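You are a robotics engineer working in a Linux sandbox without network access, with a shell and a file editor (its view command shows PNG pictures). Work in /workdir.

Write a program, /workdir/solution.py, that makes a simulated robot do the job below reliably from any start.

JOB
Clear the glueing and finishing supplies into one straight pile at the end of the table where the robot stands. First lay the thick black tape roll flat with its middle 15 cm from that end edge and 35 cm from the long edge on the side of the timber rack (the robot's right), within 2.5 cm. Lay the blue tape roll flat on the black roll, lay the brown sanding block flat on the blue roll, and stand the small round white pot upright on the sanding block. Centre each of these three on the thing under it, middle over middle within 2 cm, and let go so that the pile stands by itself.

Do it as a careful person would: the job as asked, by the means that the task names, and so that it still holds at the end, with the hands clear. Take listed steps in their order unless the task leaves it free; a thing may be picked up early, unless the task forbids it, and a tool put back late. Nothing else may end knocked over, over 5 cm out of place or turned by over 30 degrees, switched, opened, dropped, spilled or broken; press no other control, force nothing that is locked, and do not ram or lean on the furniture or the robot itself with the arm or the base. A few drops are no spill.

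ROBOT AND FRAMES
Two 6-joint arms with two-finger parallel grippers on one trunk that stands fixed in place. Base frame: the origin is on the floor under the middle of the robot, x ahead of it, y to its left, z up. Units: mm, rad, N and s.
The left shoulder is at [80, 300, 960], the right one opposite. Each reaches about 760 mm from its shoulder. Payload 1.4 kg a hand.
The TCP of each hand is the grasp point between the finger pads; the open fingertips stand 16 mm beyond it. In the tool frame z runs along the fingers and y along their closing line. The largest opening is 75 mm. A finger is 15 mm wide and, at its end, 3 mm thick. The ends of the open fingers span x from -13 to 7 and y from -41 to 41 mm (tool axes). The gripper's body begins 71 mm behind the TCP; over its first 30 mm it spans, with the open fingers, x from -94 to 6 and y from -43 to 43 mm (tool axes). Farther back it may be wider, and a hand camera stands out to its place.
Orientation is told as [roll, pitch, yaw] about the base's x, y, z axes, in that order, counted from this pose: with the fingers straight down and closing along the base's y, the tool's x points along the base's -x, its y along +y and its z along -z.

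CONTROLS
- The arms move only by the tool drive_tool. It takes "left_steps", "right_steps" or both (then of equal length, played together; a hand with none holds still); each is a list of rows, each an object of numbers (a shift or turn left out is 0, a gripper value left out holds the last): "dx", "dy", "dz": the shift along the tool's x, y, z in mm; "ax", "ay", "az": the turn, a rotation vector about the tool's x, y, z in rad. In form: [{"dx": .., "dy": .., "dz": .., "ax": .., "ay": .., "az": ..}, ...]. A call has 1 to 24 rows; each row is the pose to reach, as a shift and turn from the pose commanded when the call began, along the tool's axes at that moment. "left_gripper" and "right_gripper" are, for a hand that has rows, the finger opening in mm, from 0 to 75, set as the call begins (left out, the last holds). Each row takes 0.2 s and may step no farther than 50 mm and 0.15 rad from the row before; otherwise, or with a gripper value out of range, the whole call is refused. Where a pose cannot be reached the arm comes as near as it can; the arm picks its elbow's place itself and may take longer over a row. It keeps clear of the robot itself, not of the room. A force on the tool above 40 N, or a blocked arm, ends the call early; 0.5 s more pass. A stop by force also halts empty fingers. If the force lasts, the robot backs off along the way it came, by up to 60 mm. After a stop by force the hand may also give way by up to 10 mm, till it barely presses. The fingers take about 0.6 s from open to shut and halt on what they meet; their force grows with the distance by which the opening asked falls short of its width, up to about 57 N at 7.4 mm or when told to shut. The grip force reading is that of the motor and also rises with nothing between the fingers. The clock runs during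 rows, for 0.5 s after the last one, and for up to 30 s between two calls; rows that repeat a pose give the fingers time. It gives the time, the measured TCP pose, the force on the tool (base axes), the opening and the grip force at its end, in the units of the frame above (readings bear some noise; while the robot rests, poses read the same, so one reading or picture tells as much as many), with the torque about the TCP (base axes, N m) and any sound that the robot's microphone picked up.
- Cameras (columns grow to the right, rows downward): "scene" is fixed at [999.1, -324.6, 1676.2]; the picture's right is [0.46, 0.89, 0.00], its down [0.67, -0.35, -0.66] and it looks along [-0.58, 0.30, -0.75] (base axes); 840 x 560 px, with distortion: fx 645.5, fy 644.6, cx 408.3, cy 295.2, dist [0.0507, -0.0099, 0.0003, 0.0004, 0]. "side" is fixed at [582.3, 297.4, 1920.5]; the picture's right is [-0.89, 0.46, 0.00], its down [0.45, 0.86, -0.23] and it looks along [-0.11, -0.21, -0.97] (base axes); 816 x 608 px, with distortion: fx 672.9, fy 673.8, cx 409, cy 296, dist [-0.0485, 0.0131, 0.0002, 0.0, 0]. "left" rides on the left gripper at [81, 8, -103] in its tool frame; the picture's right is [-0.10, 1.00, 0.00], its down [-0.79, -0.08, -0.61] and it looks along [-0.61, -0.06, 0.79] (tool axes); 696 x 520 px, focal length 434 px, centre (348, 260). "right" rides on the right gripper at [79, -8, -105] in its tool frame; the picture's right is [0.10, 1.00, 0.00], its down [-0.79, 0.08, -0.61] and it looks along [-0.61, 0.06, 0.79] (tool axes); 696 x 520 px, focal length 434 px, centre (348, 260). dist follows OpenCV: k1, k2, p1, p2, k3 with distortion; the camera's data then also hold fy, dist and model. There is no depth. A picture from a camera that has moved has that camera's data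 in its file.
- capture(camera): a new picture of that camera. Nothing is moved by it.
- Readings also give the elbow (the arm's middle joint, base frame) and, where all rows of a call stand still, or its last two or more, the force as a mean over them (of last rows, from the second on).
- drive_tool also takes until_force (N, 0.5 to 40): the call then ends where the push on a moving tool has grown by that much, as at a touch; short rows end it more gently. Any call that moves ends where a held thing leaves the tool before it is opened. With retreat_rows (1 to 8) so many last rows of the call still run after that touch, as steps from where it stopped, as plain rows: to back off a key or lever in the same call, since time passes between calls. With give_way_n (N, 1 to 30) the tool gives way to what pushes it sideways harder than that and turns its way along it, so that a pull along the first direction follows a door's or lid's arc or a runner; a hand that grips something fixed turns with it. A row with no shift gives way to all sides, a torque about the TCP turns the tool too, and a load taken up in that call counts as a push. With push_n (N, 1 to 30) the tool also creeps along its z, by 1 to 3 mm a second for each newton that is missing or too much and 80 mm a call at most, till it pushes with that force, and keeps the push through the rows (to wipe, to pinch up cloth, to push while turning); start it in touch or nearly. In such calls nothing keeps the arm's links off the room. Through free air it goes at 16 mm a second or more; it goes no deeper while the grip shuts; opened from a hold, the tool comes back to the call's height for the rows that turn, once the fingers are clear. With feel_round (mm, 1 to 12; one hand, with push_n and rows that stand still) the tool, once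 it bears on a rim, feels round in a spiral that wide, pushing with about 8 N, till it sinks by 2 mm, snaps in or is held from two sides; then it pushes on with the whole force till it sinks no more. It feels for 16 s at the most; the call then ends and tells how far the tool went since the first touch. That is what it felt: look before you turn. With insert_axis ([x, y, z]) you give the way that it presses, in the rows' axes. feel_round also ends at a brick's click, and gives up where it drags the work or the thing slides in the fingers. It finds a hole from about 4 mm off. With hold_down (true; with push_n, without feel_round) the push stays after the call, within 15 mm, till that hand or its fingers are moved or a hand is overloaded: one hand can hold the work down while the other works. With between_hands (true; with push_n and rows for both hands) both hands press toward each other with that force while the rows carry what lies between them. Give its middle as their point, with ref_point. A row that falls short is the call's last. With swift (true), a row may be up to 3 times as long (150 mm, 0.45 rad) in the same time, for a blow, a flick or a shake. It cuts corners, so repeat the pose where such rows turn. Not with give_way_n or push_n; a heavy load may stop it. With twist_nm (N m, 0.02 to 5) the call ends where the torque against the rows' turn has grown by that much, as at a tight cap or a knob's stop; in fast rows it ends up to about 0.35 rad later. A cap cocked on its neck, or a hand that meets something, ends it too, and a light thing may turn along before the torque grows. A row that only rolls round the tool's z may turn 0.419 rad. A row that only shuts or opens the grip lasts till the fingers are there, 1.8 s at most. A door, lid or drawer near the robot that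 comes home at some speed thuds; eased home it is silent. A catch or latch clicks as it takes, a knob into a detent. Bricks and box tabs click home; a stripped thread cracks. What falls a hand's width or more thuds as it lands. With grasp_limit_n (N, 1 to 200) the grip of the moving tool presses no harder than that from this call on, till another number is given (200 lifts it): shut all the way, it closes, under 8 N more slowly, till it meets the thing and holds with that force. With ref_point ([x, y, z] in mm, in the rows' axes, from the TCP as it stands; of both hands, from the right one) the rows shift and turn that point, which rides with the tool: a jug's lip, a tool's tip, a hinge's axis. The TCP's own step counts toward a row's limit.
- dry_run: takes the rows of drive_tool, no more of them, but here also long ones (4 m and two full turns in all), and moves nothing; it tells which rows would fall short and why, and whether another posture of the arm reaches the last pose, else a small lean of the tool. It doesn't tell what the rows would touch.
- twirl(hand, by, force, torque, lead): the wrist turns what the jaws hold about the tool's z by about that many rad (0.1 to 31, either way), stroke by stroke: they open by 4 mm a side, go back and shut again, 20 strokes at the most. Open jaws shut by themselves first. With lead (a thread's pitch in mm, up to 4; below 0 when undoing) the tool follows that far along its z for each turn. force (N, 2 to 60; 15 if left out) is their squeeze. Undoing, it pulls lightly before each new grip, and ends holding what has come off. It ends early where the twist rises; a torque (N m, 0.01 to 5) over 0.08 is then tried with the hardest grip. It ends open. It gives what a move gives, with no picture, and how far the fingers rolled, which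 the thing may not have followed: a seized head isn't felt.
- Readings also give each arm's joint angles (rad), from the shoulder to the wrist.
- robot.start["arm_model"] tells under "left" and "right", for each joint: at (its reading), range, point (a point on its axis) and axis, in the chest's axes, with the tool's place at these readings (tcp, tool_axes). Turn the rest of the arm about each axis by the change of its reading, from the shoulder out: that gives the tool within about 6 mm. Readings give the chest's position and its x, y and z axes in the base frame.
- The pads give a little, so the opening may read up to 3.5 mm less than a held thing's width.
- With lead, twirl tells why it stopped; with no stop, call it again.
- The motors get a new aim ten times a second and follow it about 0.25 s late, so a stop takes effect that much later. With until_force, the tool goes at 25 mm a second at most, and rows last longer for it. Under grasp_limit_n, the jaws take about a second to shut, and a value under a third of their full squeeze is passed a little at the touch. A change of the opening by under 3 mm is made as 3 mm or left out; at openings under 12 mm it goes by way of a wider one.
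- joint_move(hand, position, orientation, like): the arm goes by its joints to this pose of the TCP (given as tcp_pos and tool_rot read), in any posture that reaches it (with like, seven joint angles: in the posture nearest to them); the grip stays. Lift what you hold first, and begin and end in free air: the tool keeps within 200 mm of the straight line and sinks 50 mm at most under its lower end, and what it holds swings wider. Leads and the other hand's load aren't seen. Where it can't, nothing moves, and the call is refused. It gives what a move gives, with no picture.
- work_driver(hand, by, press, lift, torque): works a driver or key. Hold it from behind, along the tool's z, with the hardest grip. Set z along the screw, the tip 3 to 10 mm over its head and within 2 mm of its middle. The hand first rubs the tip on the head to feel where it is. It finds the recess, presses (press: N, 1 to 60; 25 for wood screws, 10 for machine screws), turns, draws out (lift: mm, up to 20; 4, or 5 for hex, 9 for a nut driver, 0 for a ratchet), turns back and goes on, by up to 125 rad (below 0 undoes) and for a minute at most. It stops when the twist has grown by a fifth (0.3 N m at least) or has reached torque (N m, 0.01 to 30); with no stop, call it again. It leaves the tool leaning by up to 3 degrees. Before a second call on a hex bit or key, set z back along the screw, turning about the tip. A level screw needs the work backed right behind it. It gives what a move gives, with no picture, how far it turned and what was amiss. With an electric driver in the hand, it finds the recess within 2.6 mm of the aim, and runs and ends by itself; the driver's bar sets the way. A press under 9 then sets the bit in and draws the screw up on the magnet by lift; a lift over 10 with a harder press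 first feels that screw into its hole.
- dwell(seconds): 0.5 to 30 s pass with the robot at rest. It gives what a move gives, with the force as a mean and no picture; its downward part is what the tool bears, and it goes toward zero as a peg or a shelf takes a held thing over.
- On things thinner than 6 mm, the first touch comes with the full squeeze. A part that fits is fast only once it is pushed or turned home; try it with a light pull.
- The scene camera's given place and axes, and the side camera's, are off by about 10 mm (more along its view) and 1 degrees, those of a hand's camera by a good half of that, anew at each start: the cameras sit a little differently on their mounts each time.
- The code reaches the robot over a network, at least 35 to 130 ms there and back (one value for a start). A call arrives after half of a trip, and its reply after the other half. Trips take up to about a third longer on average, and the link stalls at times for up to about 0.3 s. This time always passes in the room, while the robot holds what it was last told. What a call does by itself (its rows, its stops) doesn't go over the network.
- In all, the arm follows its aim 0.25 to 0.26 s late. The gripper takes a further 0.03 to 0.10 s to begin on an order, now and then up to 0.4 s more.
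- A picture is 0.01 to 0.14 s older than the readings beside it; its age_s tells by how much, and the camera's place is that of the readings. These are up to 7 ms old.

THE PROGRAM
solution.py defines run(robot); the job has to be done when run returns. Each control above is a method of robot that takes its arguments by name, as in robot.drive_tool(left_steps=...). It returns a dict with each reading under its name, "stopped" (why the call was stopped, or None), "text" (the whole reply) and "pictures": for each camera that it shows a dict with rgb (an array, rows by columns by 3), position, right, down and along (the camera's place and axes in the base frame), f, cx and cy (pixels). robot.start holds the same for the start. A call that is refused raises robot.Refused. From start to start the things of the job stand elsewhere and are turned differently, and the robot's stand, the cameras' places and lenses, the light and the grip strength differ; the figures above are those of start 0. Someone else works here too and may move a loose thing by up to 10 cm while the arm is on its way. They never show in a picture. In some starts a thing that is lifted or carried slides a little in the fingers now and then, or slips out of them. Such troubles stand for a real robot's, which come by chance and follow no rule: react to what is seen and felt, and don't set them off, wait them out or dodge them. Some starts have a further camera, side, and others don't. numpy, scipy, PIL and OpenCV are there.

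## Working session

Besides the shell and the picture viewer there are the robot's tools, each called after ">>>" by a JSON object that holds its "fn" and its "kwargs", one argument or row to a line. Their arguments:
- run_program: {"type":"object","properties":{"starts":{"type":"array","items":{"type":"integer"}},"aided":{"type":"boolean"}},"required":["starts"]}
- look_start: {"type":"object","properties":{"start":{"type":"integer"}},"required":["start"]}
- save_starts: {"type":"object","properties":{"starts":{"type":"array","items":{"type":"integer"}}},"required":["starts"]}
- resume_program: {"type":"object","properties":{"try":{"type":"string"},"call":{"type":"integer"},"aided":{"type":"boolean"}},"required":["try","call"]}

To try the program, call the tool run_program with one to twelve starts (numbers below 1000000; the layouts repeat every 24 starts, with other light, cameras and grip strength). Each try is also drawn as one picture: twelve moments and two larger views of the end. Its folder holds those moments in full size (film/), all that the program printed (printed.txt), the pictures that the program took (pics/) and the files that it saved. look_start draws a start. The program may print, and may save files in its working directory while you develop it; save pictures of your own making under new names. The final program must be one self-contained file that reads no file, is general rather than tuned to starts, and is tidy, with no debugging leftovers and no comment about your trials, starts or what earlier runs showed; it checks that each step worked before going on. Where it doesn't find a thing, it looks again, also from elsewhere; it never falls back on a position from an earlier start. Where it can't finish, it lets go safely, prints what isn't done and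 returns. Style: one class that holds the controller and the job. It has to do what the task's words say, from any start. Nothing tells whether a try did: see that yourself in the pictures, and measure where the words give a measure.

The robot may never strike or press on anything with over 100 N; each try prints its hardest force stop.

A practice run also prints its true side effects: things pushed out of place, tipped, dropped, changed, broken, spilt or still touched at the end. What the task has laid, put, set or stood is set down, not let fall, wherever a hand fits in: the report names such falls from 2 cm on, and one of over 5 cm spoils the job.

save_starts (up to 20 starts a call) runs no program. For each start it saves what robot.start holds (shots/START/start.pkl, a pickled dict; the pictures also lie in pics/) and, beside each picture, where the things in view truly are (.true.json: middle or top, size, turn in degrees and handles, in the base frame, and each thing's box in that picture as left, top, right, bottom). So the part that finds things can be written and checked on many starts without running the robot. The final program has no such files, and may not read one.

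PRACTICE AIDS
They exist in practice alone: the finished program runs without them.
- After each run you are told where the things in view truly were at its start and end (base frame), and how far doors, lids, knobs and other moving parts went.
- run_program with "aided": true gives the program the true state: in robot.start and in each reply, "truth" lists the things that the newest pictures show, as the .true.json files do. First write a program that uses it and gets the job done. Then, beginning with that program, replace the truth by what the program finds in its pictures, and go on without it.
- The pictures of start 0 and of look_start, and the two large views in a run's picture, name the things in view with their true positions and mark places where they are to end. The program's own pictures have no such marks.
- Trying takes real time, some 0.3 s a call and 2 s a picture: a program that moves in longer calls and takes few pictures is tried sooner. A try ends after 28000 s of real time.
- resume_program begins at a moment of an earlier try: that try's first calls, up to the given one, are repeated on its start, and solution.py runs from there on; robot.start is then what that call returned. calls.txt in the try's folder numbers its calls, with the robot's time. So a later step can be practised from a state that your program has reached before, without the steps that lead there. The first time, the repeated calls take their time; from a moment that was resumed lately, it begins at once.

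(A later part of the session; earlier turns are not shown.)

View /tmp/m1.png

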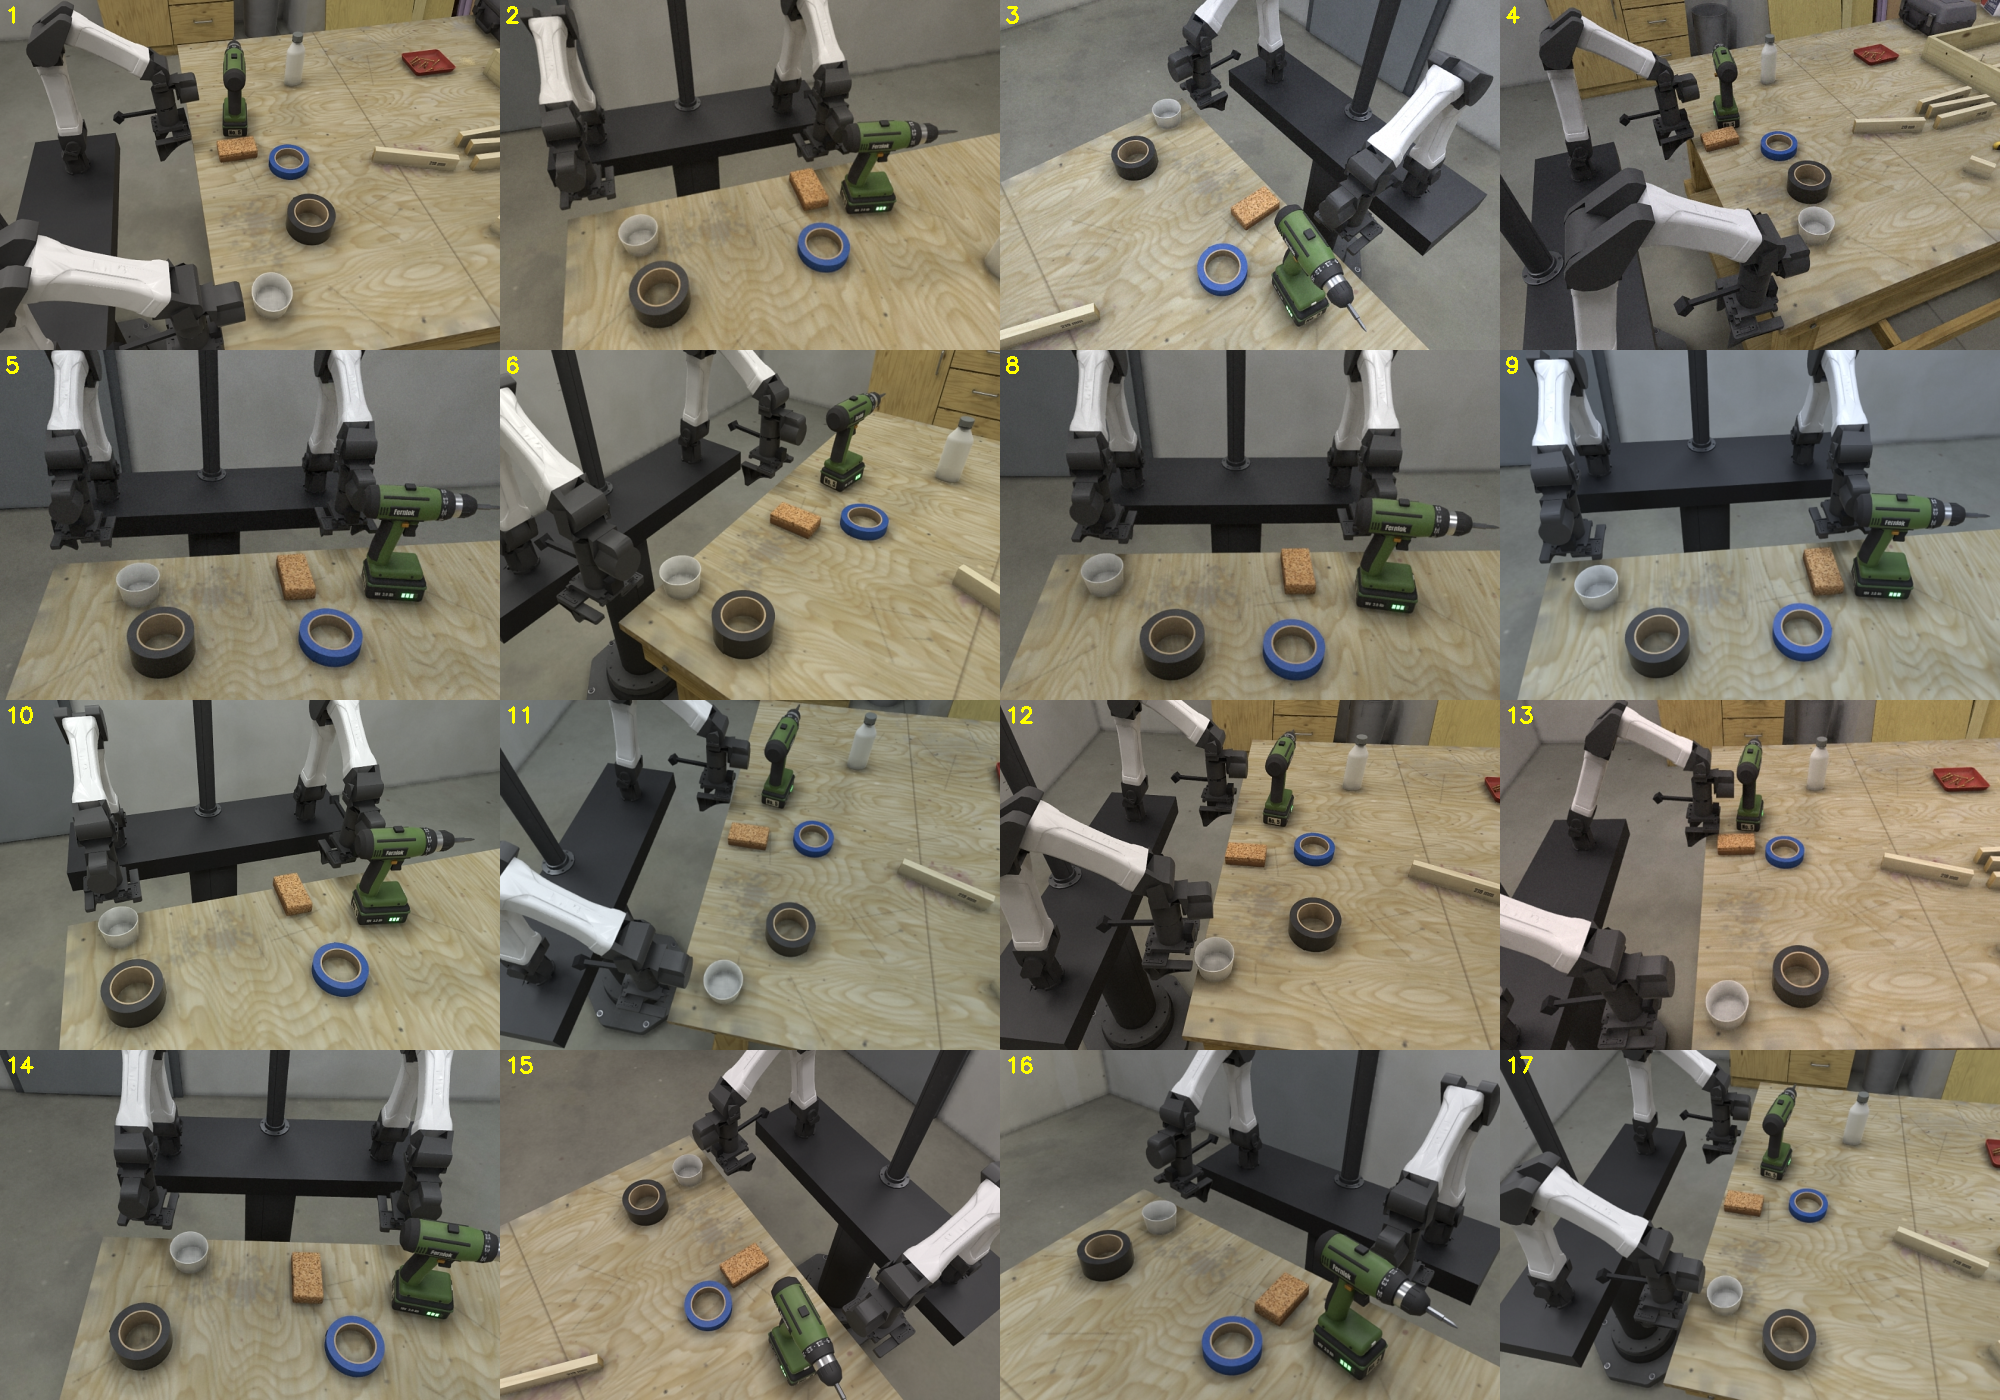

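View /tmp/m2.png

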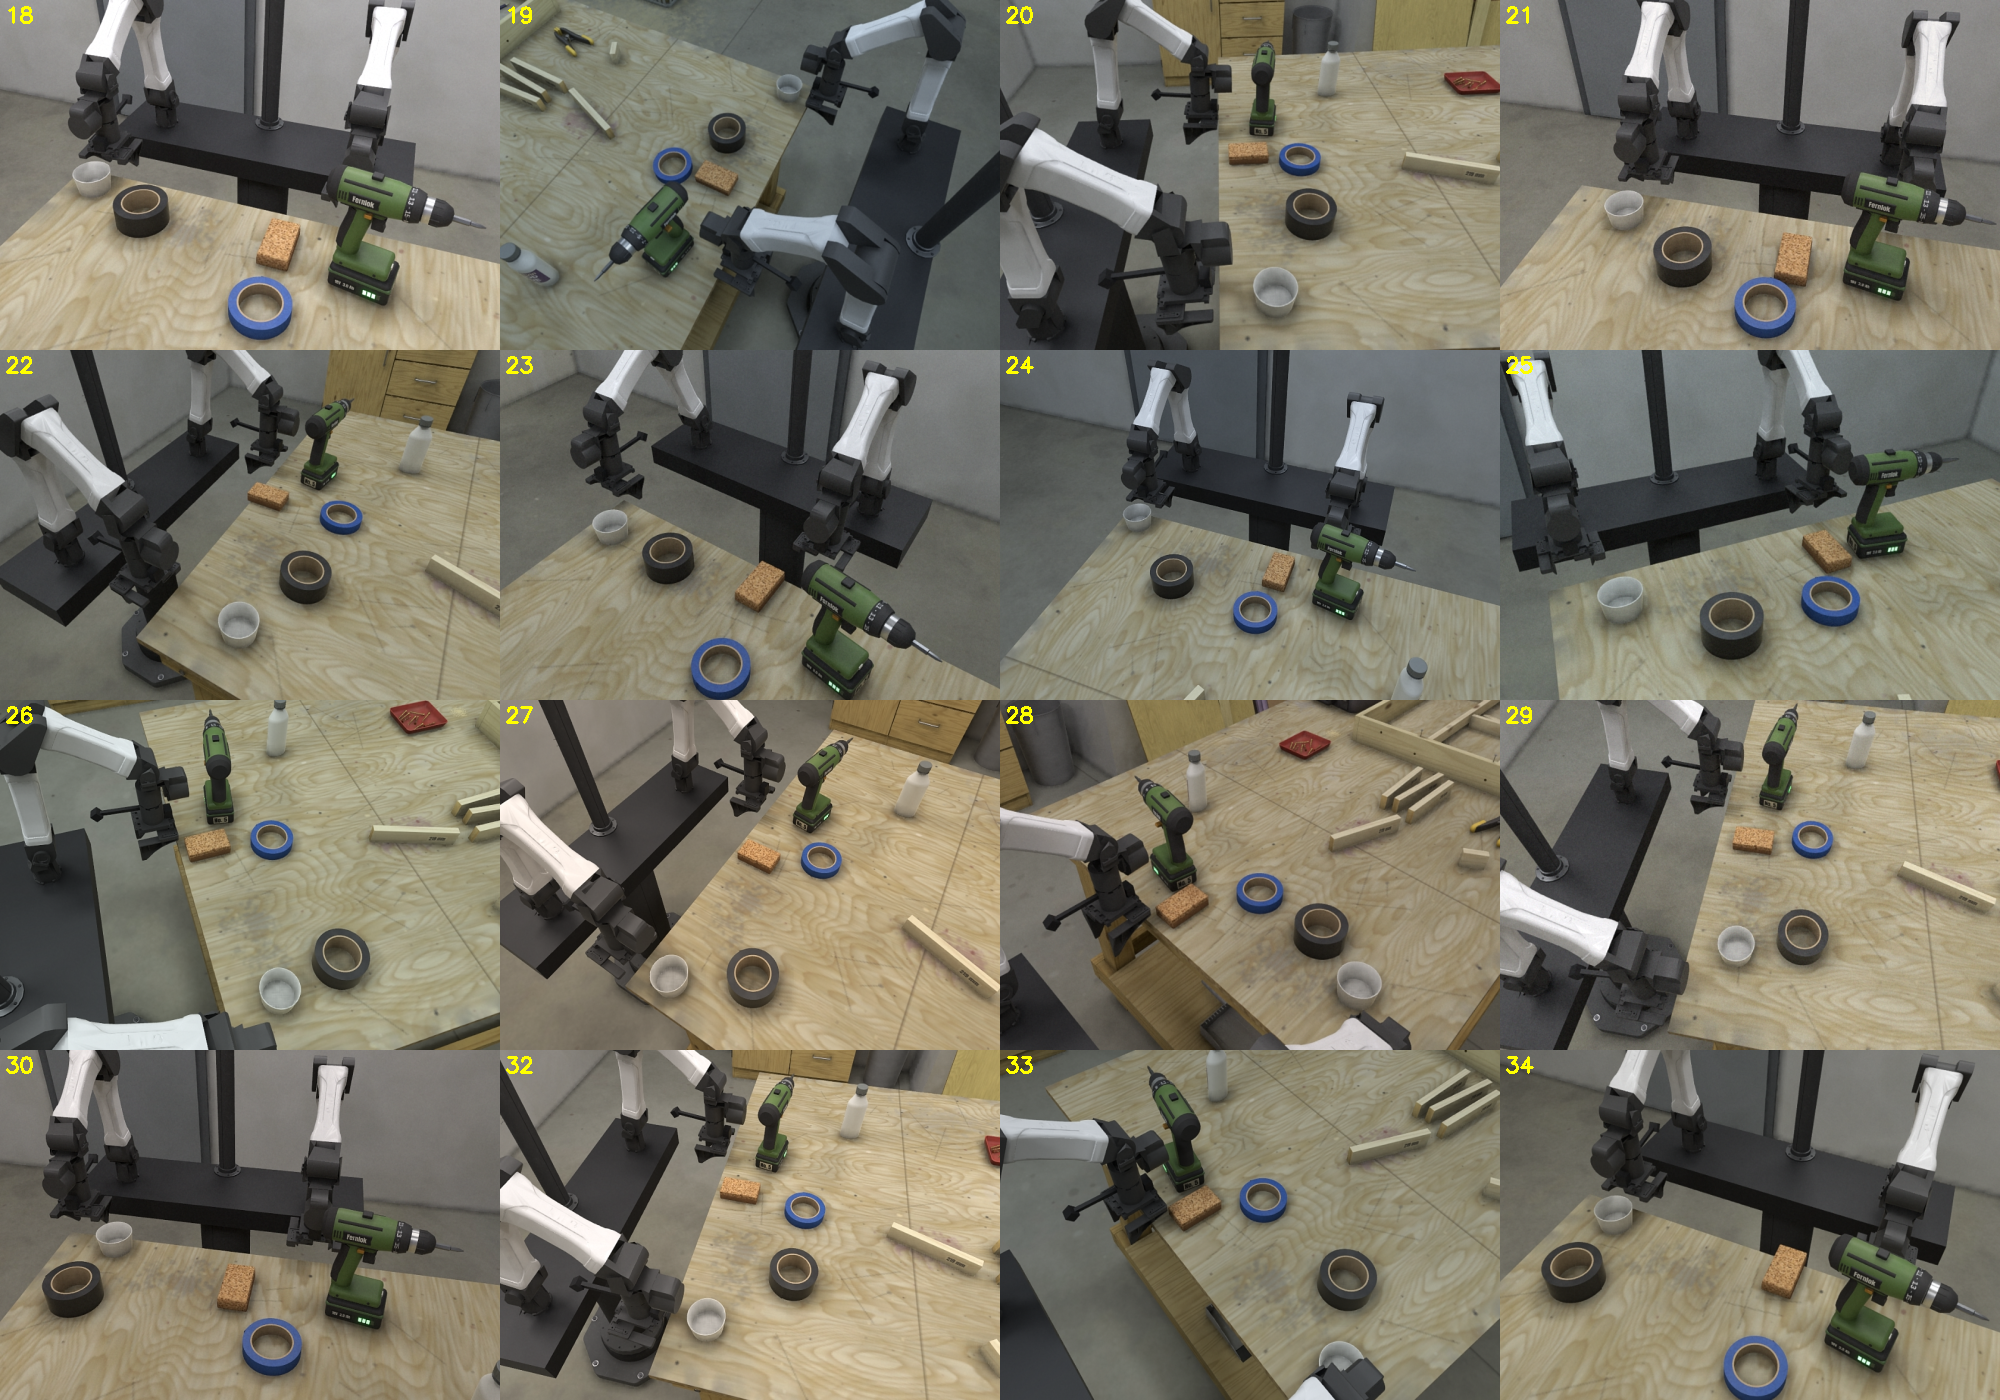

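View /tmp/m3.png

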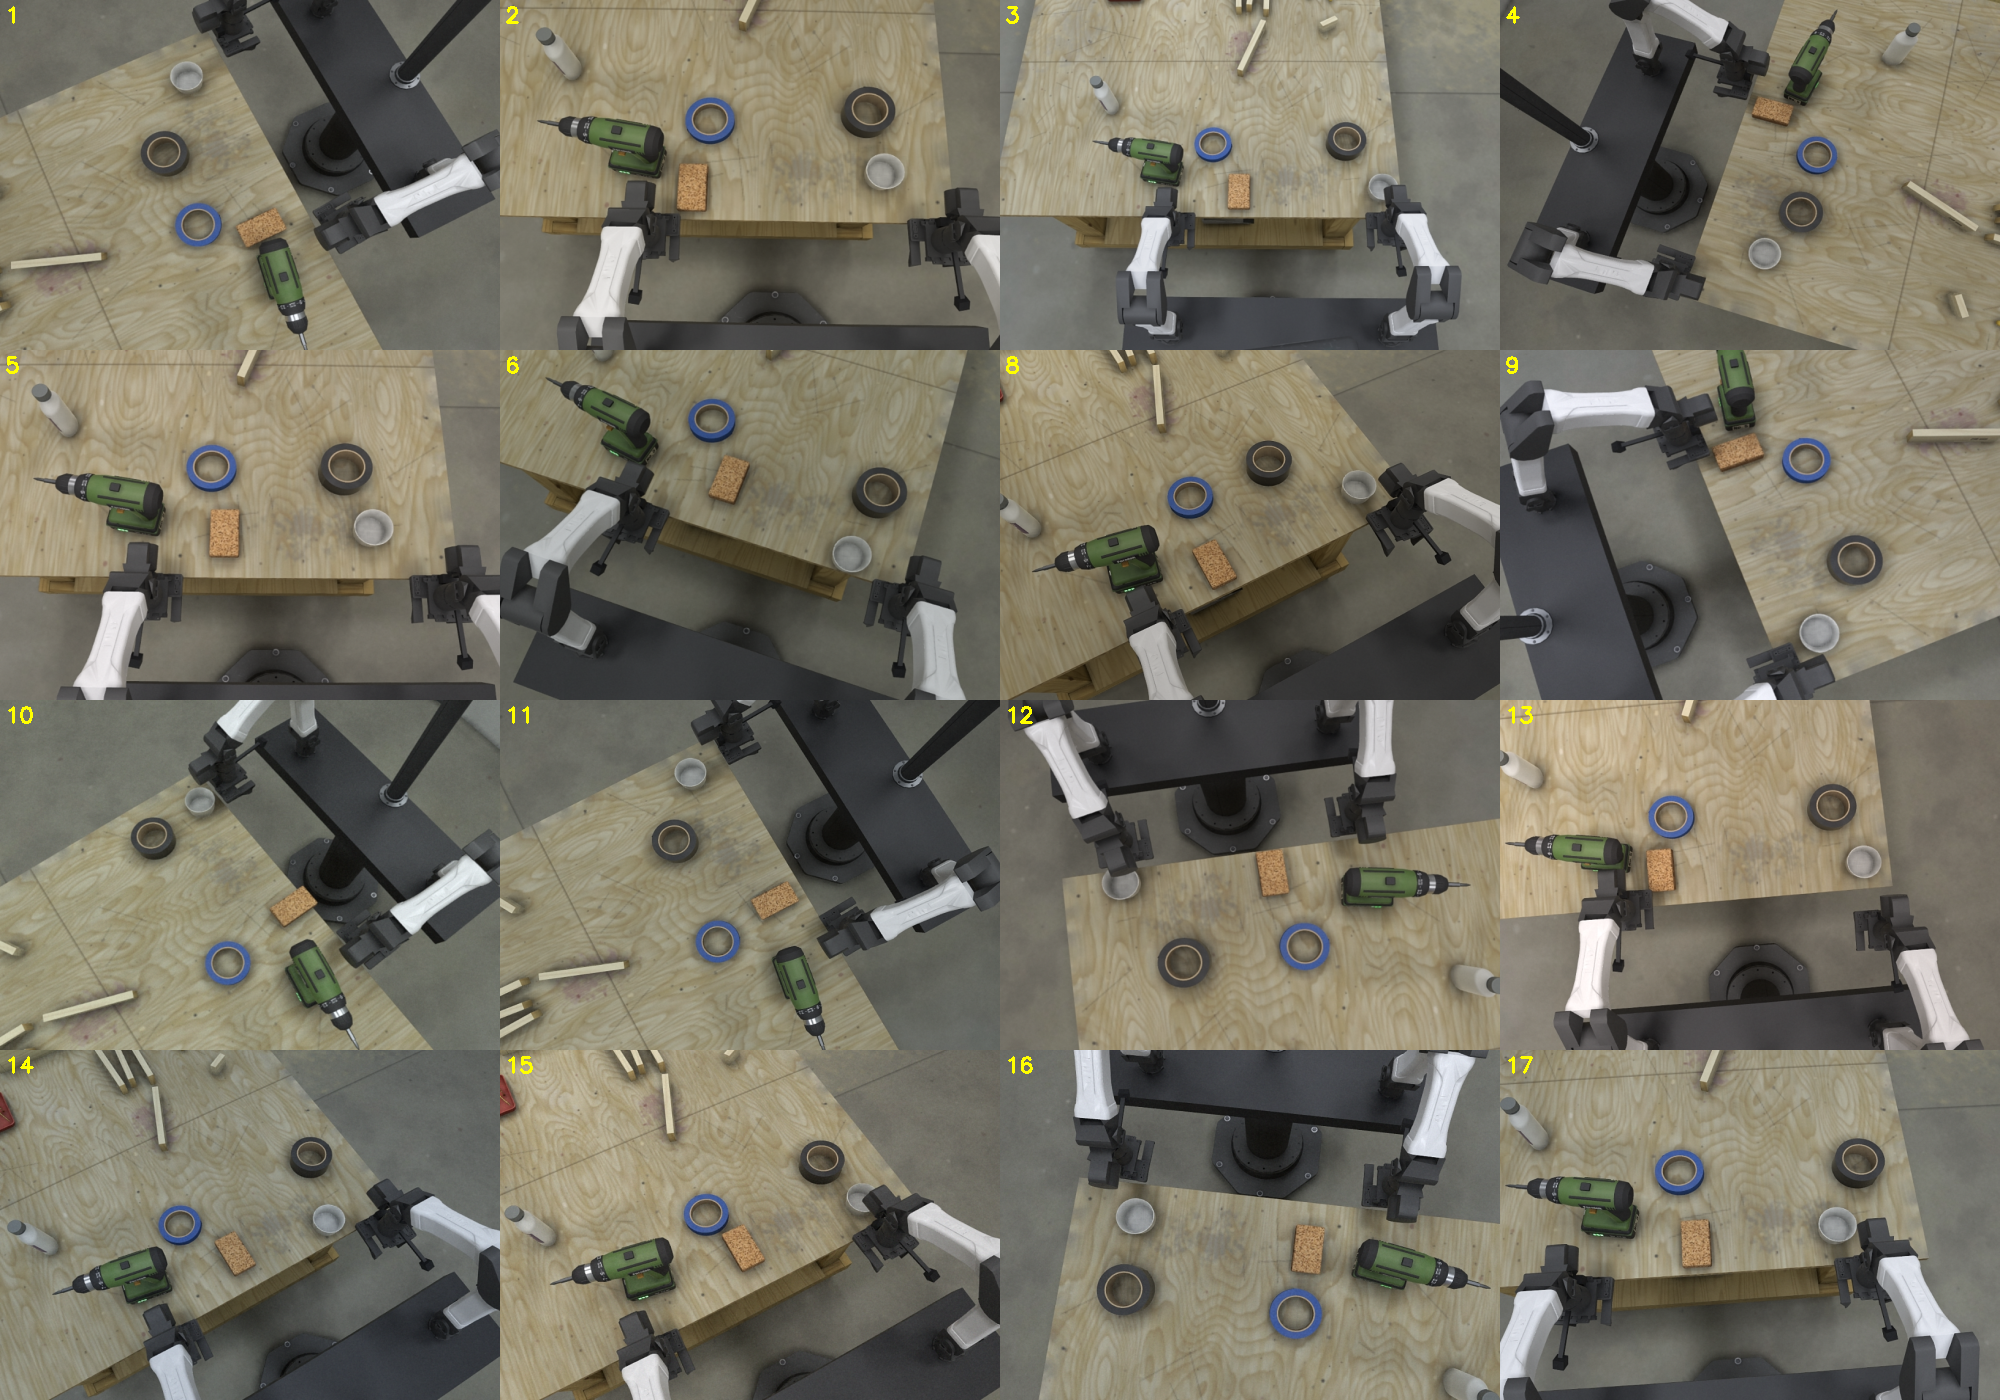

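```bash
cd /workdir && cat > kin.py <<'E'
import pickle, numpy as np
from scipy.spatial.transform import Rotation as Rot
from scipy.optimize import least_squares
d=pickle.load(open('/workdir/shots/0/start.pkl','rb'))
AM=d['arm_model']; CH=np.array([0,0,960.])
R0=np.diag([-1.,1,-1])
def rotv(v): return Rot.from_rotvec(v).as_matrix()
def fk(h,q,pts=False):
    m=AM[h]; R=np.eye(3); t=np.zeros(3); P=[]
    for i in range(7):
        a=np.array(m['axis'][i]); p=np.array(m['point'][i])
        P.append(R@p+t+CH)
        if not a.any(): continue
        r=rotv(a/np.linalg.norm(a)*(q[i]-m['at'][i]))
        t=t+R@(p-r@p); R=R@r
    T=np.array(m['tool_axes']).T
    if pts: return R@np.array(m['tcp'])+t+CH, R@T, P
    return R@np.array(m['tcp'])+t+CH, R@T
def ori(az,pitch):
    return rotv([0,0,az])@rotv([0,-pitch,0])@R0
def ik(h,p,R,q0=None):
    m=AM[h]; idx=[0,1,3,4,5,6]; rg=np.array(m['range'])[idx]
    q=np.array(m['at'] if q0 is None else q0,float)
    def f(x):
        q[idx]=x; pp,RR=fk(h,q)
        return np.r_[pp-p,200*Rot.from_matrix(RR@R.T).as_rotvec()]
    r=least_squares(f,np.clip(q[idx],rg[:,0]+1e-3,rg[:,1]-1e-3),bounds=(rg[:,0],rg[:,1]))
    q[idx]=r.x
    return q.copy(), np.linalg.norm(r.fun)
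if __name__=='__main__':
    for h in AM: print(h); print(np.round(AM[h]['point'],1))
    print(ori(0,0.5))
    for z in (915,935,985,1040,1100):
        row=[]
        for pit in (0,15,20,25,30,35,40,45,50,60):
            lo,hi=350,800
            for _ in range(8):
                mid=(lo+hi)/2
                q,e=ik('right',np.array([60+mid,-300,z]),ori(0,np.radians(pit)))
                if e<0.5: lo=mid
                else: hi=mid
            row.append(int(lo))
        print(z,row)
    q,e=ik('right',np.array([60+560,-300,930]),ori(0,np.radians(35))); print(q,e)
E
python3 kin.py
python3 - <<'E'
import pickle,cv2,numpy as np
def crop(s,c,x0,y0,x1,y1,k=4):
    im=pickle.load(open(f'/workdir/shots/{s}/start.pkl','rb'))['pictures'][c]['rgb'][y0:y1,x0:x1]
    im=(255*(im/255.)**0.6).astype(np.uint8)
    return cv2.resize(im,(800,800),interpolation=cv2.INTER_CUBIC)
a=crop(1,'scene',170,50,450,330); b=crop(28,'scene',50,100,380,430)
cv2.imwrite('/tmp/a.png',np.hstack([a,b])[:,:,::-1])
E
```

```text
left
[[ 60.  300.  -40.9]
 [ 80.  299.9   0. ]
 [ 80.  299.9   0. ]
 [115.9 299.7 261.6]
 [349.3 298.5 166. ]
 [389.3 298.4  92.3]
 [350.1 298.3  56.7]]
right
[[  60.  -300.   -40.9]
 [  80.  -299.9    0. ]
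 [  80.  -299.9    0. ]
 [ 116.5 -299.7  261.5]
 [ 349.6 -298.5  165. ]
 [ 389.5 -298.4   91.2]
 [ 350.1 -298.4   55.7]]
[[-0.87758256  0.          0.47942554]
 [ 0.          1.          0.        ]
 [-0.47942554  0.         -0.87758256]]
915 [444, 516, 538, 560, 583, 606, 629, 650, 671, 710]
935 [430, 508, 529, 552, 575, 599, 622, 643, 666, 705]
985 [378, 478, 502, 527, 550, 575, 599, 622, 645, 689]
1040 [350, 425, 460, 488, 515, 539, 566, 592, 617, 664]
1100 [350, 350, 367, 422, 460, 490, 518, 546, 575, 627]
[ 5.63353629e-05  7.81849056e-01  0.00000000e+00  1.01056003e+00
  7.38483893e-01  1.57088961e+00 -7.54062417e-05] 1.2883616425372025e-13
```

View /tmp/a.png

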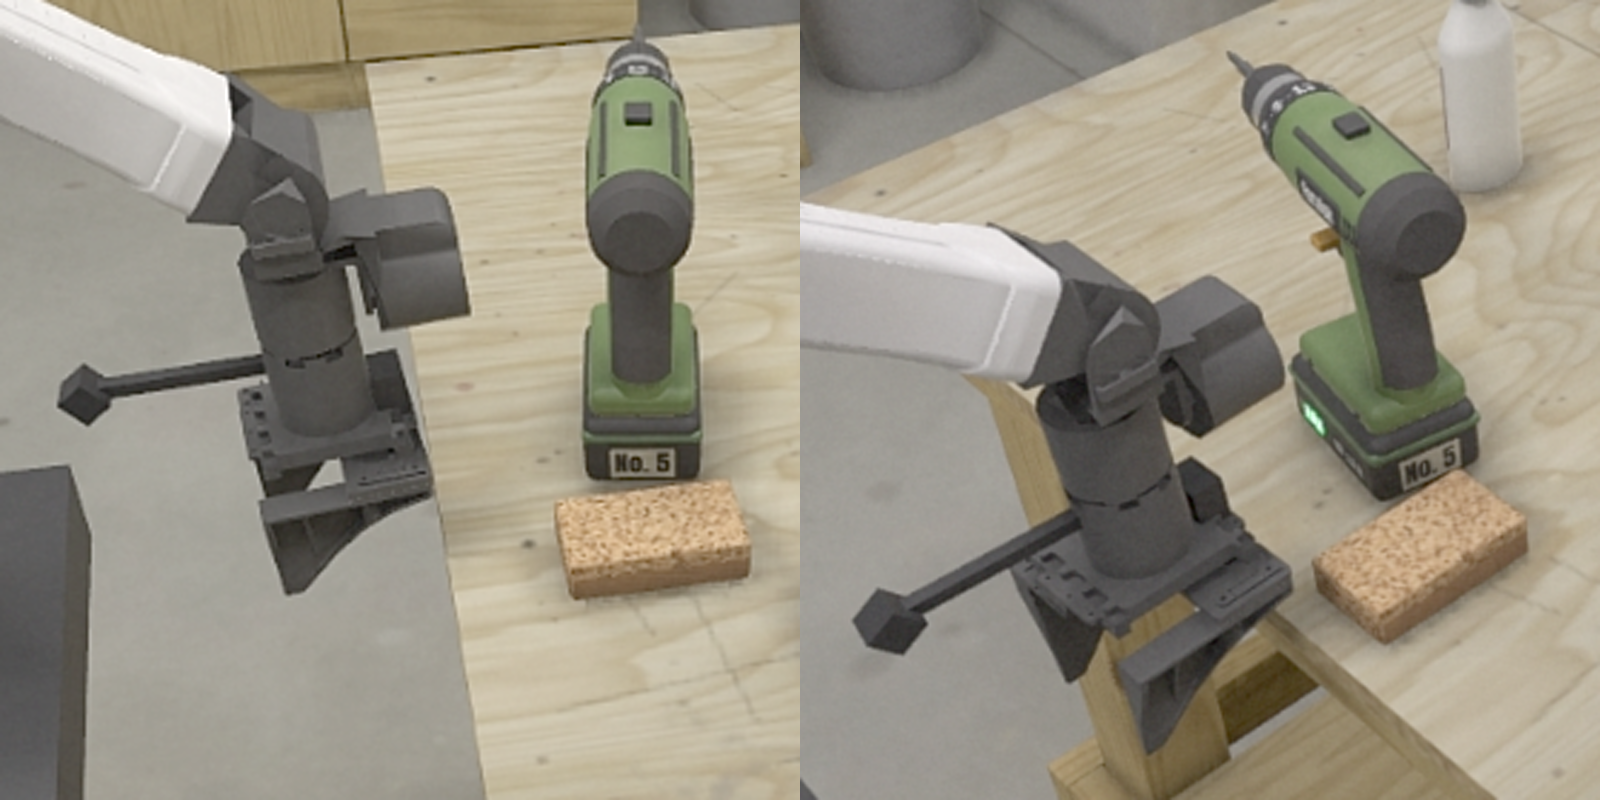

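```bash
mkdir -p /workdir/dev && cd /workdir && cat > dev/base.py <<'E'
import numpy as np, pickle, time
from scipy.spatial.transform import Rotation as Rot
R0=np.diag([-1.,1,-1])
def rotv(v): return Rot.from_rotvec(v).as_matrix()
def ori(az,pitch): return rotv([0,0,az])@rotv([0,-pitch,0])@R0
class X:
    def __init__(s,robot):
        s.r=robot; s.st=dict(robot.start); s.log=[]; s.truth={}; s.take('start',robot.start)
    def take(s,tag,rep):
        s.st.update(rep)
        for t in rep.get('truth',[]) or []:
            s.truth[t['name']]=t
        s.log.append((tag,{k:v for k,v in rep.items()}))
        return rep
    def pose(s,h):
        return np.array(s.st[h+'_tcp_pos']), Rot.from_euler('xyz',s.st[h+'_tool_rot']).as_matrix()@R0
    def go(s,h,p,R,gap=None,step=25,tag='',**kw):
        p0,Ra=s.pose(h); d=Ra.T@(np.array(p)-p0); w=Rot.from_matrix(Ra.T@R).as_rotvec()
        n=int(min(24,max(1,np.ceil(np.linalg.norm(d)/step),np.ceil(np.linalg.norm(w)/0.08))))
        rows=[dict(zip(('dx','dy','dz','ax','ay','az'),map(float,np.r_[d,w]*(i+1)/n))) for i in range(n)]
        a={h+'_steps':rows}; a.update(kw)
        if gap is not None: a[h+'_gripper']=gap
        t=time.time(); rep=s.take(tag or 'go',s.r.drive_tool(**a))
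        p1,R1=s.pose(h)
        print(tag,h,'n',n,'err',np.round(p1-p,1),np.round(np.degrees(Rot.from_matrix(R1@R.T).as_rotvec()),1),'F',rep[h+'_ft_force'],'gap',rep[h+'_finger_gap'],rep[h+'_finger_force'],rep['stopped'],list(rep.get('pictures',{})),'t',rep['clock'],round(time.time()-t,2))
        return rep
    def grip(s,h,gap,n=5,**kw):
        rep=s.take('grip',s.r.drive_tool(**{h+'_steps':[{}]*n,h+'_gripper':gap},**kw))
        print('grip',h,gap,'->',rep[h+'_finger_gap'],rep[h+'_finger_force'],rep[h+'_tcp_pos'],rep[h+'_ft_force'],rep['stopped'])
        return rep
    def cap(s,c,tag=''):
        return s.take('cap_'+c+'_'+tag,s.r.capture(camera=c))
    def save(s):
        pickle.dump(s.log,open('log.pkl','wb'))
E
cat dev/base.py > solution.py; cat >> solution.py <<'E'
def run(robot):
    x=X(robot)
    print(type(robot.start.get('truth')), str(robot.start.get('truth'))[:600])
    try:
        h='right'
        p,R=x.pose(h)
        r=x.go(h,p+[0,0,120],R,tag='up')
        print(r['text']); print(r.keys())
        c=np.array(x.truth['duct tape']['centre'])
        az=np.arctan2(c[1]+300,c[0]-60)+0.3
        R=ori(az,np.radians(35))
        side=np.array([-np.sin(az),np.cos(az),0])
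        g=c+side*48; g[2]=938
        x.go(h,[420,-250,1080],ori(0.2,0.3),tag='ready'); r=x.cap(h,'ready'); print(r['text']); print(r.keys())
        x.go(h,g+[-40,-20,110],R,tag='pre',gap=60); x.cap(h,'pre')
        x.go(h,g+[0,0,60],R,tag='pre2'); 
        x.go(h,g+[0,0,60],R,tag='pre3'); 
        x.go(h,g+[0,0,60],R,tag='pre4'); x.cap(h,'pre4'); x.cap('scene'); x.cap('side')
        x.go(h,g,R,tag='down',step=8); x.cap(h,'down'); x.cap('scene')
        x.grip(h,0,n=6); x.cap(h,'gripped')
        x.go(h,g+[0,0,40],R,tag='lift',step=8); x.cap(h,'lift'); x.cap('scene'); x.cap('side')
        goal=np.array([550,-10,938.]); az=np.arctan2(290,490)+0.3
        side=np.array([-np.sin(az),np.cos(az),0]); R=ori(az,np.radians(35)); g=goal+48*side
        x.go(h,g+[0,0,40],R,tag='carry',step=10); x.cap(h,'carry')
        for z in (20,10,5,0,-3,-6,-9):
            p,R1=x.pose(h)
            x.go(h,g+[0,0,z],R,tag='lower%d'%z,step=4)
        x.cap(h,'low')
        x.grip(h,55); x.cap(h,'open')
        x.go(h,g+[0,0,70],R,tag='off',step=8); x.cap(h,'off'); x.cap('scene'); x.cap('side')
    finally:
        x.save()
E
```

```text
(no output)
```

>>> {"fn": "run_program", "kwargs": {
  "starts": [0],
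  "aided": true
}}

```text
start 0: the program ran to its end; ended at 31 s after 36 calls; force stops 0; side effects: none; picture: runs/003_start0/film.png
truly, at the start (base frame, mm): duct tape middle [623.0, -88.0, 924.0], turned -122.0 degrees; near table end top [540.0, 90.0, 900.0], turned -90.0 degrees; masking tape middle [649.0, 159.0, 912.0], turned -76.0 degrees; sanding block middle [499.0, 176.0, 915.0], turned 0.0 degrees; glue pot middle [447.0, -295.0, 923.0], turned -55.0 degrees; number 5 battery pack middle [539.0, 346.0, 925.0], turned 80.0 degrees; cordless screwdriver middle [536.0, 329.0, 1039.0], turned 80.0 degrees; cordless screwdriver trigger middle [541.0, 355.0, 1046.0], slid to -0.0 (shut 0.0, open 8.0); cordless screwdriver direction switch middle [533.0, 339.0, 1065.0], slid to 5.0 (shut -5.0, open 5.0); cordless screwdriver clutch ring middle [549.0, 400.0, 1098.0], turned to 270.0 degrees (shut 0.0, open 270.0); cordless screwdriver gear switch middle [538.0, 338.0, 1130.0], slid to 0.0 (shut 0.0, open 11.0); cordless screwdriver chuck middle [555.0, 437.0, 1098.0], turned to 0.0 degrees (shut 0.0, open 360.0)
truly, at the end (base frame, mm): duct tape middle [701.0, -81.0, 924.0], turned -123.0 degrees; near table end top [540.0, 90.0, 900.0], turned -90.0 degrees; masking tape middle [649.0, 159.0, 912.0], turned -76.0 degrees; sanding block middle [499.0, 176.0, 915.0], turned 0.0 degrees; glue pot middle [447.0, -295.0, 923.0], turned -55.0 degrees; number 5 battery pack middle [539.0, 346.0, 925.0], turned 80.0 degrees; cordless screwdriver middle [536.0, 329.0, 1039.0], turned 80.0 degrees; cordless screwdriver trigger middle [541.0, 355.0, 1046.0], slid to -0.0 (shut 0.0, open 8.0); cordless screwdriver direction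 switch middle [533.0, 339.0, 1065.0], slid to 5.0 (shut -5.0, open 5.0); cordless screwdriver clutch ring middle [549.0, 400.0, 1098.0], turned to 270.0 degrees (shut 0.0, open 270.0); cordless screwdriver gear switch middle [538.0, 338.0, 1130.0], slid to 0.0 (shut 0.0, open 11.0); cordless screwdriver chuck middle [555.0, 437.0, 1098.0], turned to 0.0 degrees (shut 0.0, open 360.0)
truly, parts that move: cordless screwdriver trigger slides from 0 (shut) to 8 (open) mm: -0 at the start, -0 to -0 on the way, -0 at the end; cordless screwdriver direction switch slides from -5 (shut) to 5 (open) mm: 5 at the start, 5 to 5 on the way, 5 at the end; cordless screwdriver clutch ring turns from 0 (shut) to 270 (open) degrees: 270 at the start, 270 to 270 on the way, 270 at the end; cordless screwdriver gear switch slides from 0 (shut) to 11 (open) mm: 0 at the start, 0 to 0 on the way, 0 at the end; cordless screwdriver chuck turns from 0 (shut) to 360 (open) degrees: 0 at the start, 0 to 0 on the way, 0 at the end
 about the tool's z of: [2.094, -2.094]
chest position: [0.1, -0.1, 960.0]
chest axes: [[1.0, 0.0, 0.0], [0.0, 1.0, 0.0], [0.0, 0.0, 1.0]]
dict_keys(['stopped', 'text', 'clock', 'left_tcp_pos', 'left_tool_rot', 'left_ft_force', 'left_ft_torque', 'left_finger_gap', 'left_finger_force', 'left_joint angles', 'left_elbow', 'right_tcp_pos', 'right_tool_rot', 'right_ft_force', 'right_ft_torque', 'right_finger_gap', 'right_finger_force', 'right_joint angles', 'right_elbow', "right joints allow a turn about the tool's z of", 'chest position', 'chest axes', 'truth', 'pictures'])
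ready right n 6 err [ 0.3 -0.3  4.3] [ 0.  -0.8 -0.5] F [-6.9, -0.7, -7.4] gap 75.0 0.0 None [] t 3.4 1.02
taken
dict_keys(['stopped', 'text', 'taken', 'truth', 'pictures'])
pre right n 10 err [-14.3 -20.6   1.5] [-0.7  1.2 -2.8] F [-3.5, -1.3, -1.1] gap 60.0 0.1 None [] t 6.0 2.33
pre2 right n 4 err [-50.5 -36.8  45.8] [-0.4  1.3 -2.4] F [-2.1, -1.2, 0.1] gap 60.0 0.1 None [] t 6.8 0.64
pre3 right n 4 err [-46.8 -33.1  41.2] [-0.3  1.  -2. ] F [-0.3, -0.1, 1.8] gap 60.0 0.0 None [] t 7.6 0.57
pre4 right n 3 err [-45.6 -32.1  37.9] [-0.4  1.1 -2. ] F [-1.7, -1.7, -0.2] gap 60.0 0.1 None [] t 8.3 0.66
down right n 15 err [ 0.   1.7 -0.8] [-0.1  0.  -0. ] F [3.7, 1.8, 1.9] gap 60.0 0.1 None [] t 12.2 2.65
grip right 0 -> 0.0 43.3 [594.3, -47.0, 931.0] [-1.3, -0.5, -0.4] None
lift right n 6 err [ -0.3   2.4 -21.4] [ 0.2 -0.7  0.3] F [2.2, 0.0, -0.1] gap 0.0 43.6 None [] t 15.9 1.15
carry right n 11 err [-0.  -2.8 -9.1] [-0.7  1.3  0. ] F [-6.2, -3.8, -4.5] gap 0.0 44.2 None [] t 18.8 1.74
lower20 right n 3 err [-0.9  1.8 -1.3] [-0.1  0.   0.3] F [-1.2, -0.7, -1.7] gap 0.0 43.5 None [] t 20.1 1.01
lower10 right n 3 err [-0.3  1.   1.4] [ 0.  -0.2  0.3] F [5.5, 3.1, 0.7] gap 0.0 43.6 None [] t 21.3 0.86
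lower5 right n 2 err [-0.7 -0.4 -0.4] [-0.   0.1 -0.1] F [-6.2, -4.9, -4.5] gap 0.0 44.3 None [] t 22.2 1.08
lower0 right n 2 err [0.9 0.9 2.6] [ 0.3 -0.4 -0.1] F [5.6, 2.5, 1.1] gap 0.0 43.7 None [] t 23.2 0.69
lower-3 right n 2 err [-0.  -0.   0.8] [ 0.1 -0.1 -0.2] F [6.1, 5.3, 0.2] gap 0.0 44.0 None [] t 24.1 0.69
lower-6 right n 1 err [-0.9 -0.9  2.4] [-0.   0.1 -0.1] F [-2.7, -2.1, -2.3] gap 0.0 43.4 None [] t 24.9 0.54
lower-9 right n 2 err [1.3 0.8 3.1] [ 0.2 -0.5  0.2] F [3.7, 2.8, 0.1] gap 0.0 43.7 None [] t 25.9 0.65
grip right 55 -> 55.3 0.0 [515.5, 23.1, 931.9] [1.2, 0.5, 1.6] None
off right n 10 err [1.9 0.4 4.9] [ 0.4 -0.8  0. ] F [-5.2, -2.9, -1.6] gap 55.3 0.0 None [] t 30.5 1.62
```

```bash
cd /workdir && ls -R runs/003_start0 | head -80; cat runs/003_start0/printed.txt | head -40; head -20 runs/003_start0/calls.txt | cut -c1-250
```

```text
runs/003_start0:
calls.txt
film
film.png
log.pkl
pics
printed.txt
solution.py

runs/003_start0/film:
00_0s.png
01_6s.png
02_6s.png
03_8s.png
04_12s.png
05_16s.png
06_16s.png
07_21s.png
08_28s.png
09_31s.png
10_31s.png
11_31s.png

runs/003_start0/pics:
000_left.json
000_left.png
000_right.json
000_right.png
000_scene.json
000_scene.png
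000_side.json
000_side.png
003_right.json
003_right.png
006_right.json
006_right.png
010_right.json
010_right.png
011_scene.json
011_scene.png
012_side.json
012_side.png
014_right.json
014_right.png
015_scene.json
015_scene.png
017_right.json
017_right.png
019_right.json
019_right.png
020_scene.json
020_scene.png
021_side.json
021_side.png
023_right.json
023_right.png
032_right.json
032_right.png
035_right.json
035_right.png
037_right.json
037_right.png
038_scene.json
038_scene.png
039_side.json
039_side.png
<class 'list'> [{'name': 'duct tape', 'centre': [623.0, -88.0, 924.0], 'size': [115.0, 115.0, 48.0], 'yaw': -122.0, 'tilt': 0, 'foot_top_z': [900.0, 948.0]}, {'name': 'near table end', 'top': [540.0, 90.0, 900.0], 'size': [800.0, 240.0], 'yaw': -90.0}, {'name': 'masking tape', 'centre': [649.0, 159.0, 912.0], 'size': [112.0, 112.0, 25.0], 'yaw': -76.0, 'tilt': 0, 'foot_top_z': [900.0, 925.0]}, {'name': 'sanding block', 'centre': [499.0, 176.0, 915.0], 'size': [110.0, 62.0, 30.0], 'yaw': 0.0, 'tilt': 0, 'foot_top_z': [900.0, 930.0]}, {'name': 'glue pot', 'centre': [447.0, -295.0, 923.0], 'size': [84.0, 82.0, 
up right n 5 err [-0.2 -0.1 -1. ] [-0.   0.6  0. ] F [-1.5, 0.4, -1.3] gap 75.0 0.0 None [] t 1.6 1.19
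clock: 1.6
left_tcp_pos: [307.0, 297.7, 885.5]
left_tool_rot: [-0.007, -0.007, -0.009]
left_ft_force: [0.4, 0.0, -0.5]
left_ft_torque: [-0.01, 0.0, -0.01]
left_finger_gap: 75.0
left_finger_force: 0.0
left_joint angles: [0.005, 0.136, 0.0, 2.063, 0.935, 1.564, -0.003]
left_elbow: [116.0, 300.1, 1222.0]
right_tcp_pos: [306.3, -298.3, 1003.6]
right_tool_rot: [0.005, 0.005, 0.01]
right_ft_force: [-1.5, 0.4, -1.3]
right_ft_torque: [-0.04, -0.03, 0.02]
right_finger_gap: 75.0
right_finger_force: 0.0
right_joint angles: [0.003, 0.077, 0.0, 1.653, 1.417, 1.566, -0.005]
right_elbow: [99.9, -299.9, 1222.9]
right joints allow a turn about the tool's z of: [2.094, -2.094]
chest position: [0.1, -0.1, 960.0]
chest axes: [[1.0, 0.0, 0.0], [0.0, 1.0, 0.0], [0.0, 0.0, 1.0]]
dict_keys(['stopped', 'text', 'clock', 'left_tcp_pos', 'left_tool_rot', 'left_ft_force', 'left_ft_torque', 'left_finger_gap', 'left_finger_force', 'left_joint angles', 'left_elbow', 'right_tcp_pos', 'right_tool_rot', 'right_ft_force', 'right_ft_torque', 'right_finger_gap', 'right_finger_force', 'right_joint angles', 'right_elbow', "right joints allow a turn about the tool's z of", 'chest position', 'chest axes', 'truth', 'pictures'])
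ready right n 6 err [ 0.3 -0.3  4.3] [ 0.  -0.8 -0.5] F [-6.9, -0.7, -7.4] gap 75.0 0.0 None [] t 3.4 1.02
taken
dict_keys(['stopped', 'text', 'taken', 'truth', 'pictures'])
pre right n 10 err [-14.3 -20.6   1.5] [-0.7  1.2 -2.8] F [-3.5, -1.3, -1.1] gap 60.0 0.1 None [] t 6.0 2.33
pre2 right n 4 err [-50.5 -36.8  45.8] [-0.4  1.3 -2.4] F [-2.1, -1.2, 0.1] gap 60.0 0.1 None [] t 6.8 0.64
pre3 right n 4 err [-46.8 -33.1  41.2] [-0.3  1.  -2. ] F [-0.3, -0.1, 1.8] gap 60.0 0.0 None [] t 7.6 0.57
pre4 right n 3 err [-45.6 -32.1  37.9] [-0.4  1.1 -2. ] F [-1.7, -1.7, -0.2] gap 60.0 0.1 None [] t 8.3 0.66
down right n 15 err [ 0.   1.7 -0.8] [-0.1  0.  -0. ] F [3.7, 1.8, 1.9] gap 60.0 0.1 None [] t 12.2 2.65
grip right 0 -> 0.0 43.3 [594.3, -47.0, 931.0] [-1.3, -0.5, -0.4] None
lift right n 6 err [ -0.3   2.4 -21.4] [ 0.2 -0.7  0.3] F [2.2, 0.0, -0.1] gap 0.0 43.6 None [] t 15.9 1.15
carry right n 11 err [-0.  -2.8 -9.1] [-0.7  1.3  0. ] F [-6.2, -3.8, -4.5] gap 0.0 44.2 None [] t 18.8 1.74
lower20 right n 3 err [-0.9  1.8 -1.3] [-0.1  0.   0.3] F [-1.2, -0.7, -1.7] gap 0.0 43.5 None [] t 20.1 1.01
lower10 right n 3 err [-0.3  1.   1.4] [ 0.  -0.2  0.3] F [5.5, 3.1, 0.7] gap 0.0 43.6 None [] t 21.3 0.86
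lower5 right n 2 err [-0.7 -0.4 -0.4] [-0.   0.1 -0.1] F [-6.2, -4.9, -4.5] gap 0.0 44.3 None [] t 22.2 1.08
lower0 right n 2 err [0.9 0.9 2.6] [ 0.3 -0.4 -0.1] F [5.6, 2.5, 1.1] gap 0.0 43.7 None [] t 23.2 0.69
lower-3 right n 2 err [-0.  -0.   0.8] [ 0.1 -0.1 -0.2] F [6.1, 5.3, 0.2] gap 0.0 44.0 None [] t 24.1 0.69
lower-6 right n 1 err [-0.9 -0.9  2.4] [-0.   0.1 -0.1] F [-2.7, -2.1, -2.3] gap 0.0 43.4 None [] t 24.9 0.54
1 1.6 s drive_tool
2 3.4 s drive_tool
3 3.4 s capture
4 6.0 s drive_tool
5 6.0 s capture
6 6.8 s drive_tool
7 7.6 s drive_tool
8 8.3 s drive_tool
9 8.4 s capture
10 8.4 s capture
11 8.5 s capture
12 12.2 s drive_tool
13 12.2 s capture
14 12.3 s capture
15 14.4 s drive_tool
16 14.5 s capture
17 15.9 s drive_tool
18 15.9 s capture
19 16.0 s capture
20 16.0 s capture
```

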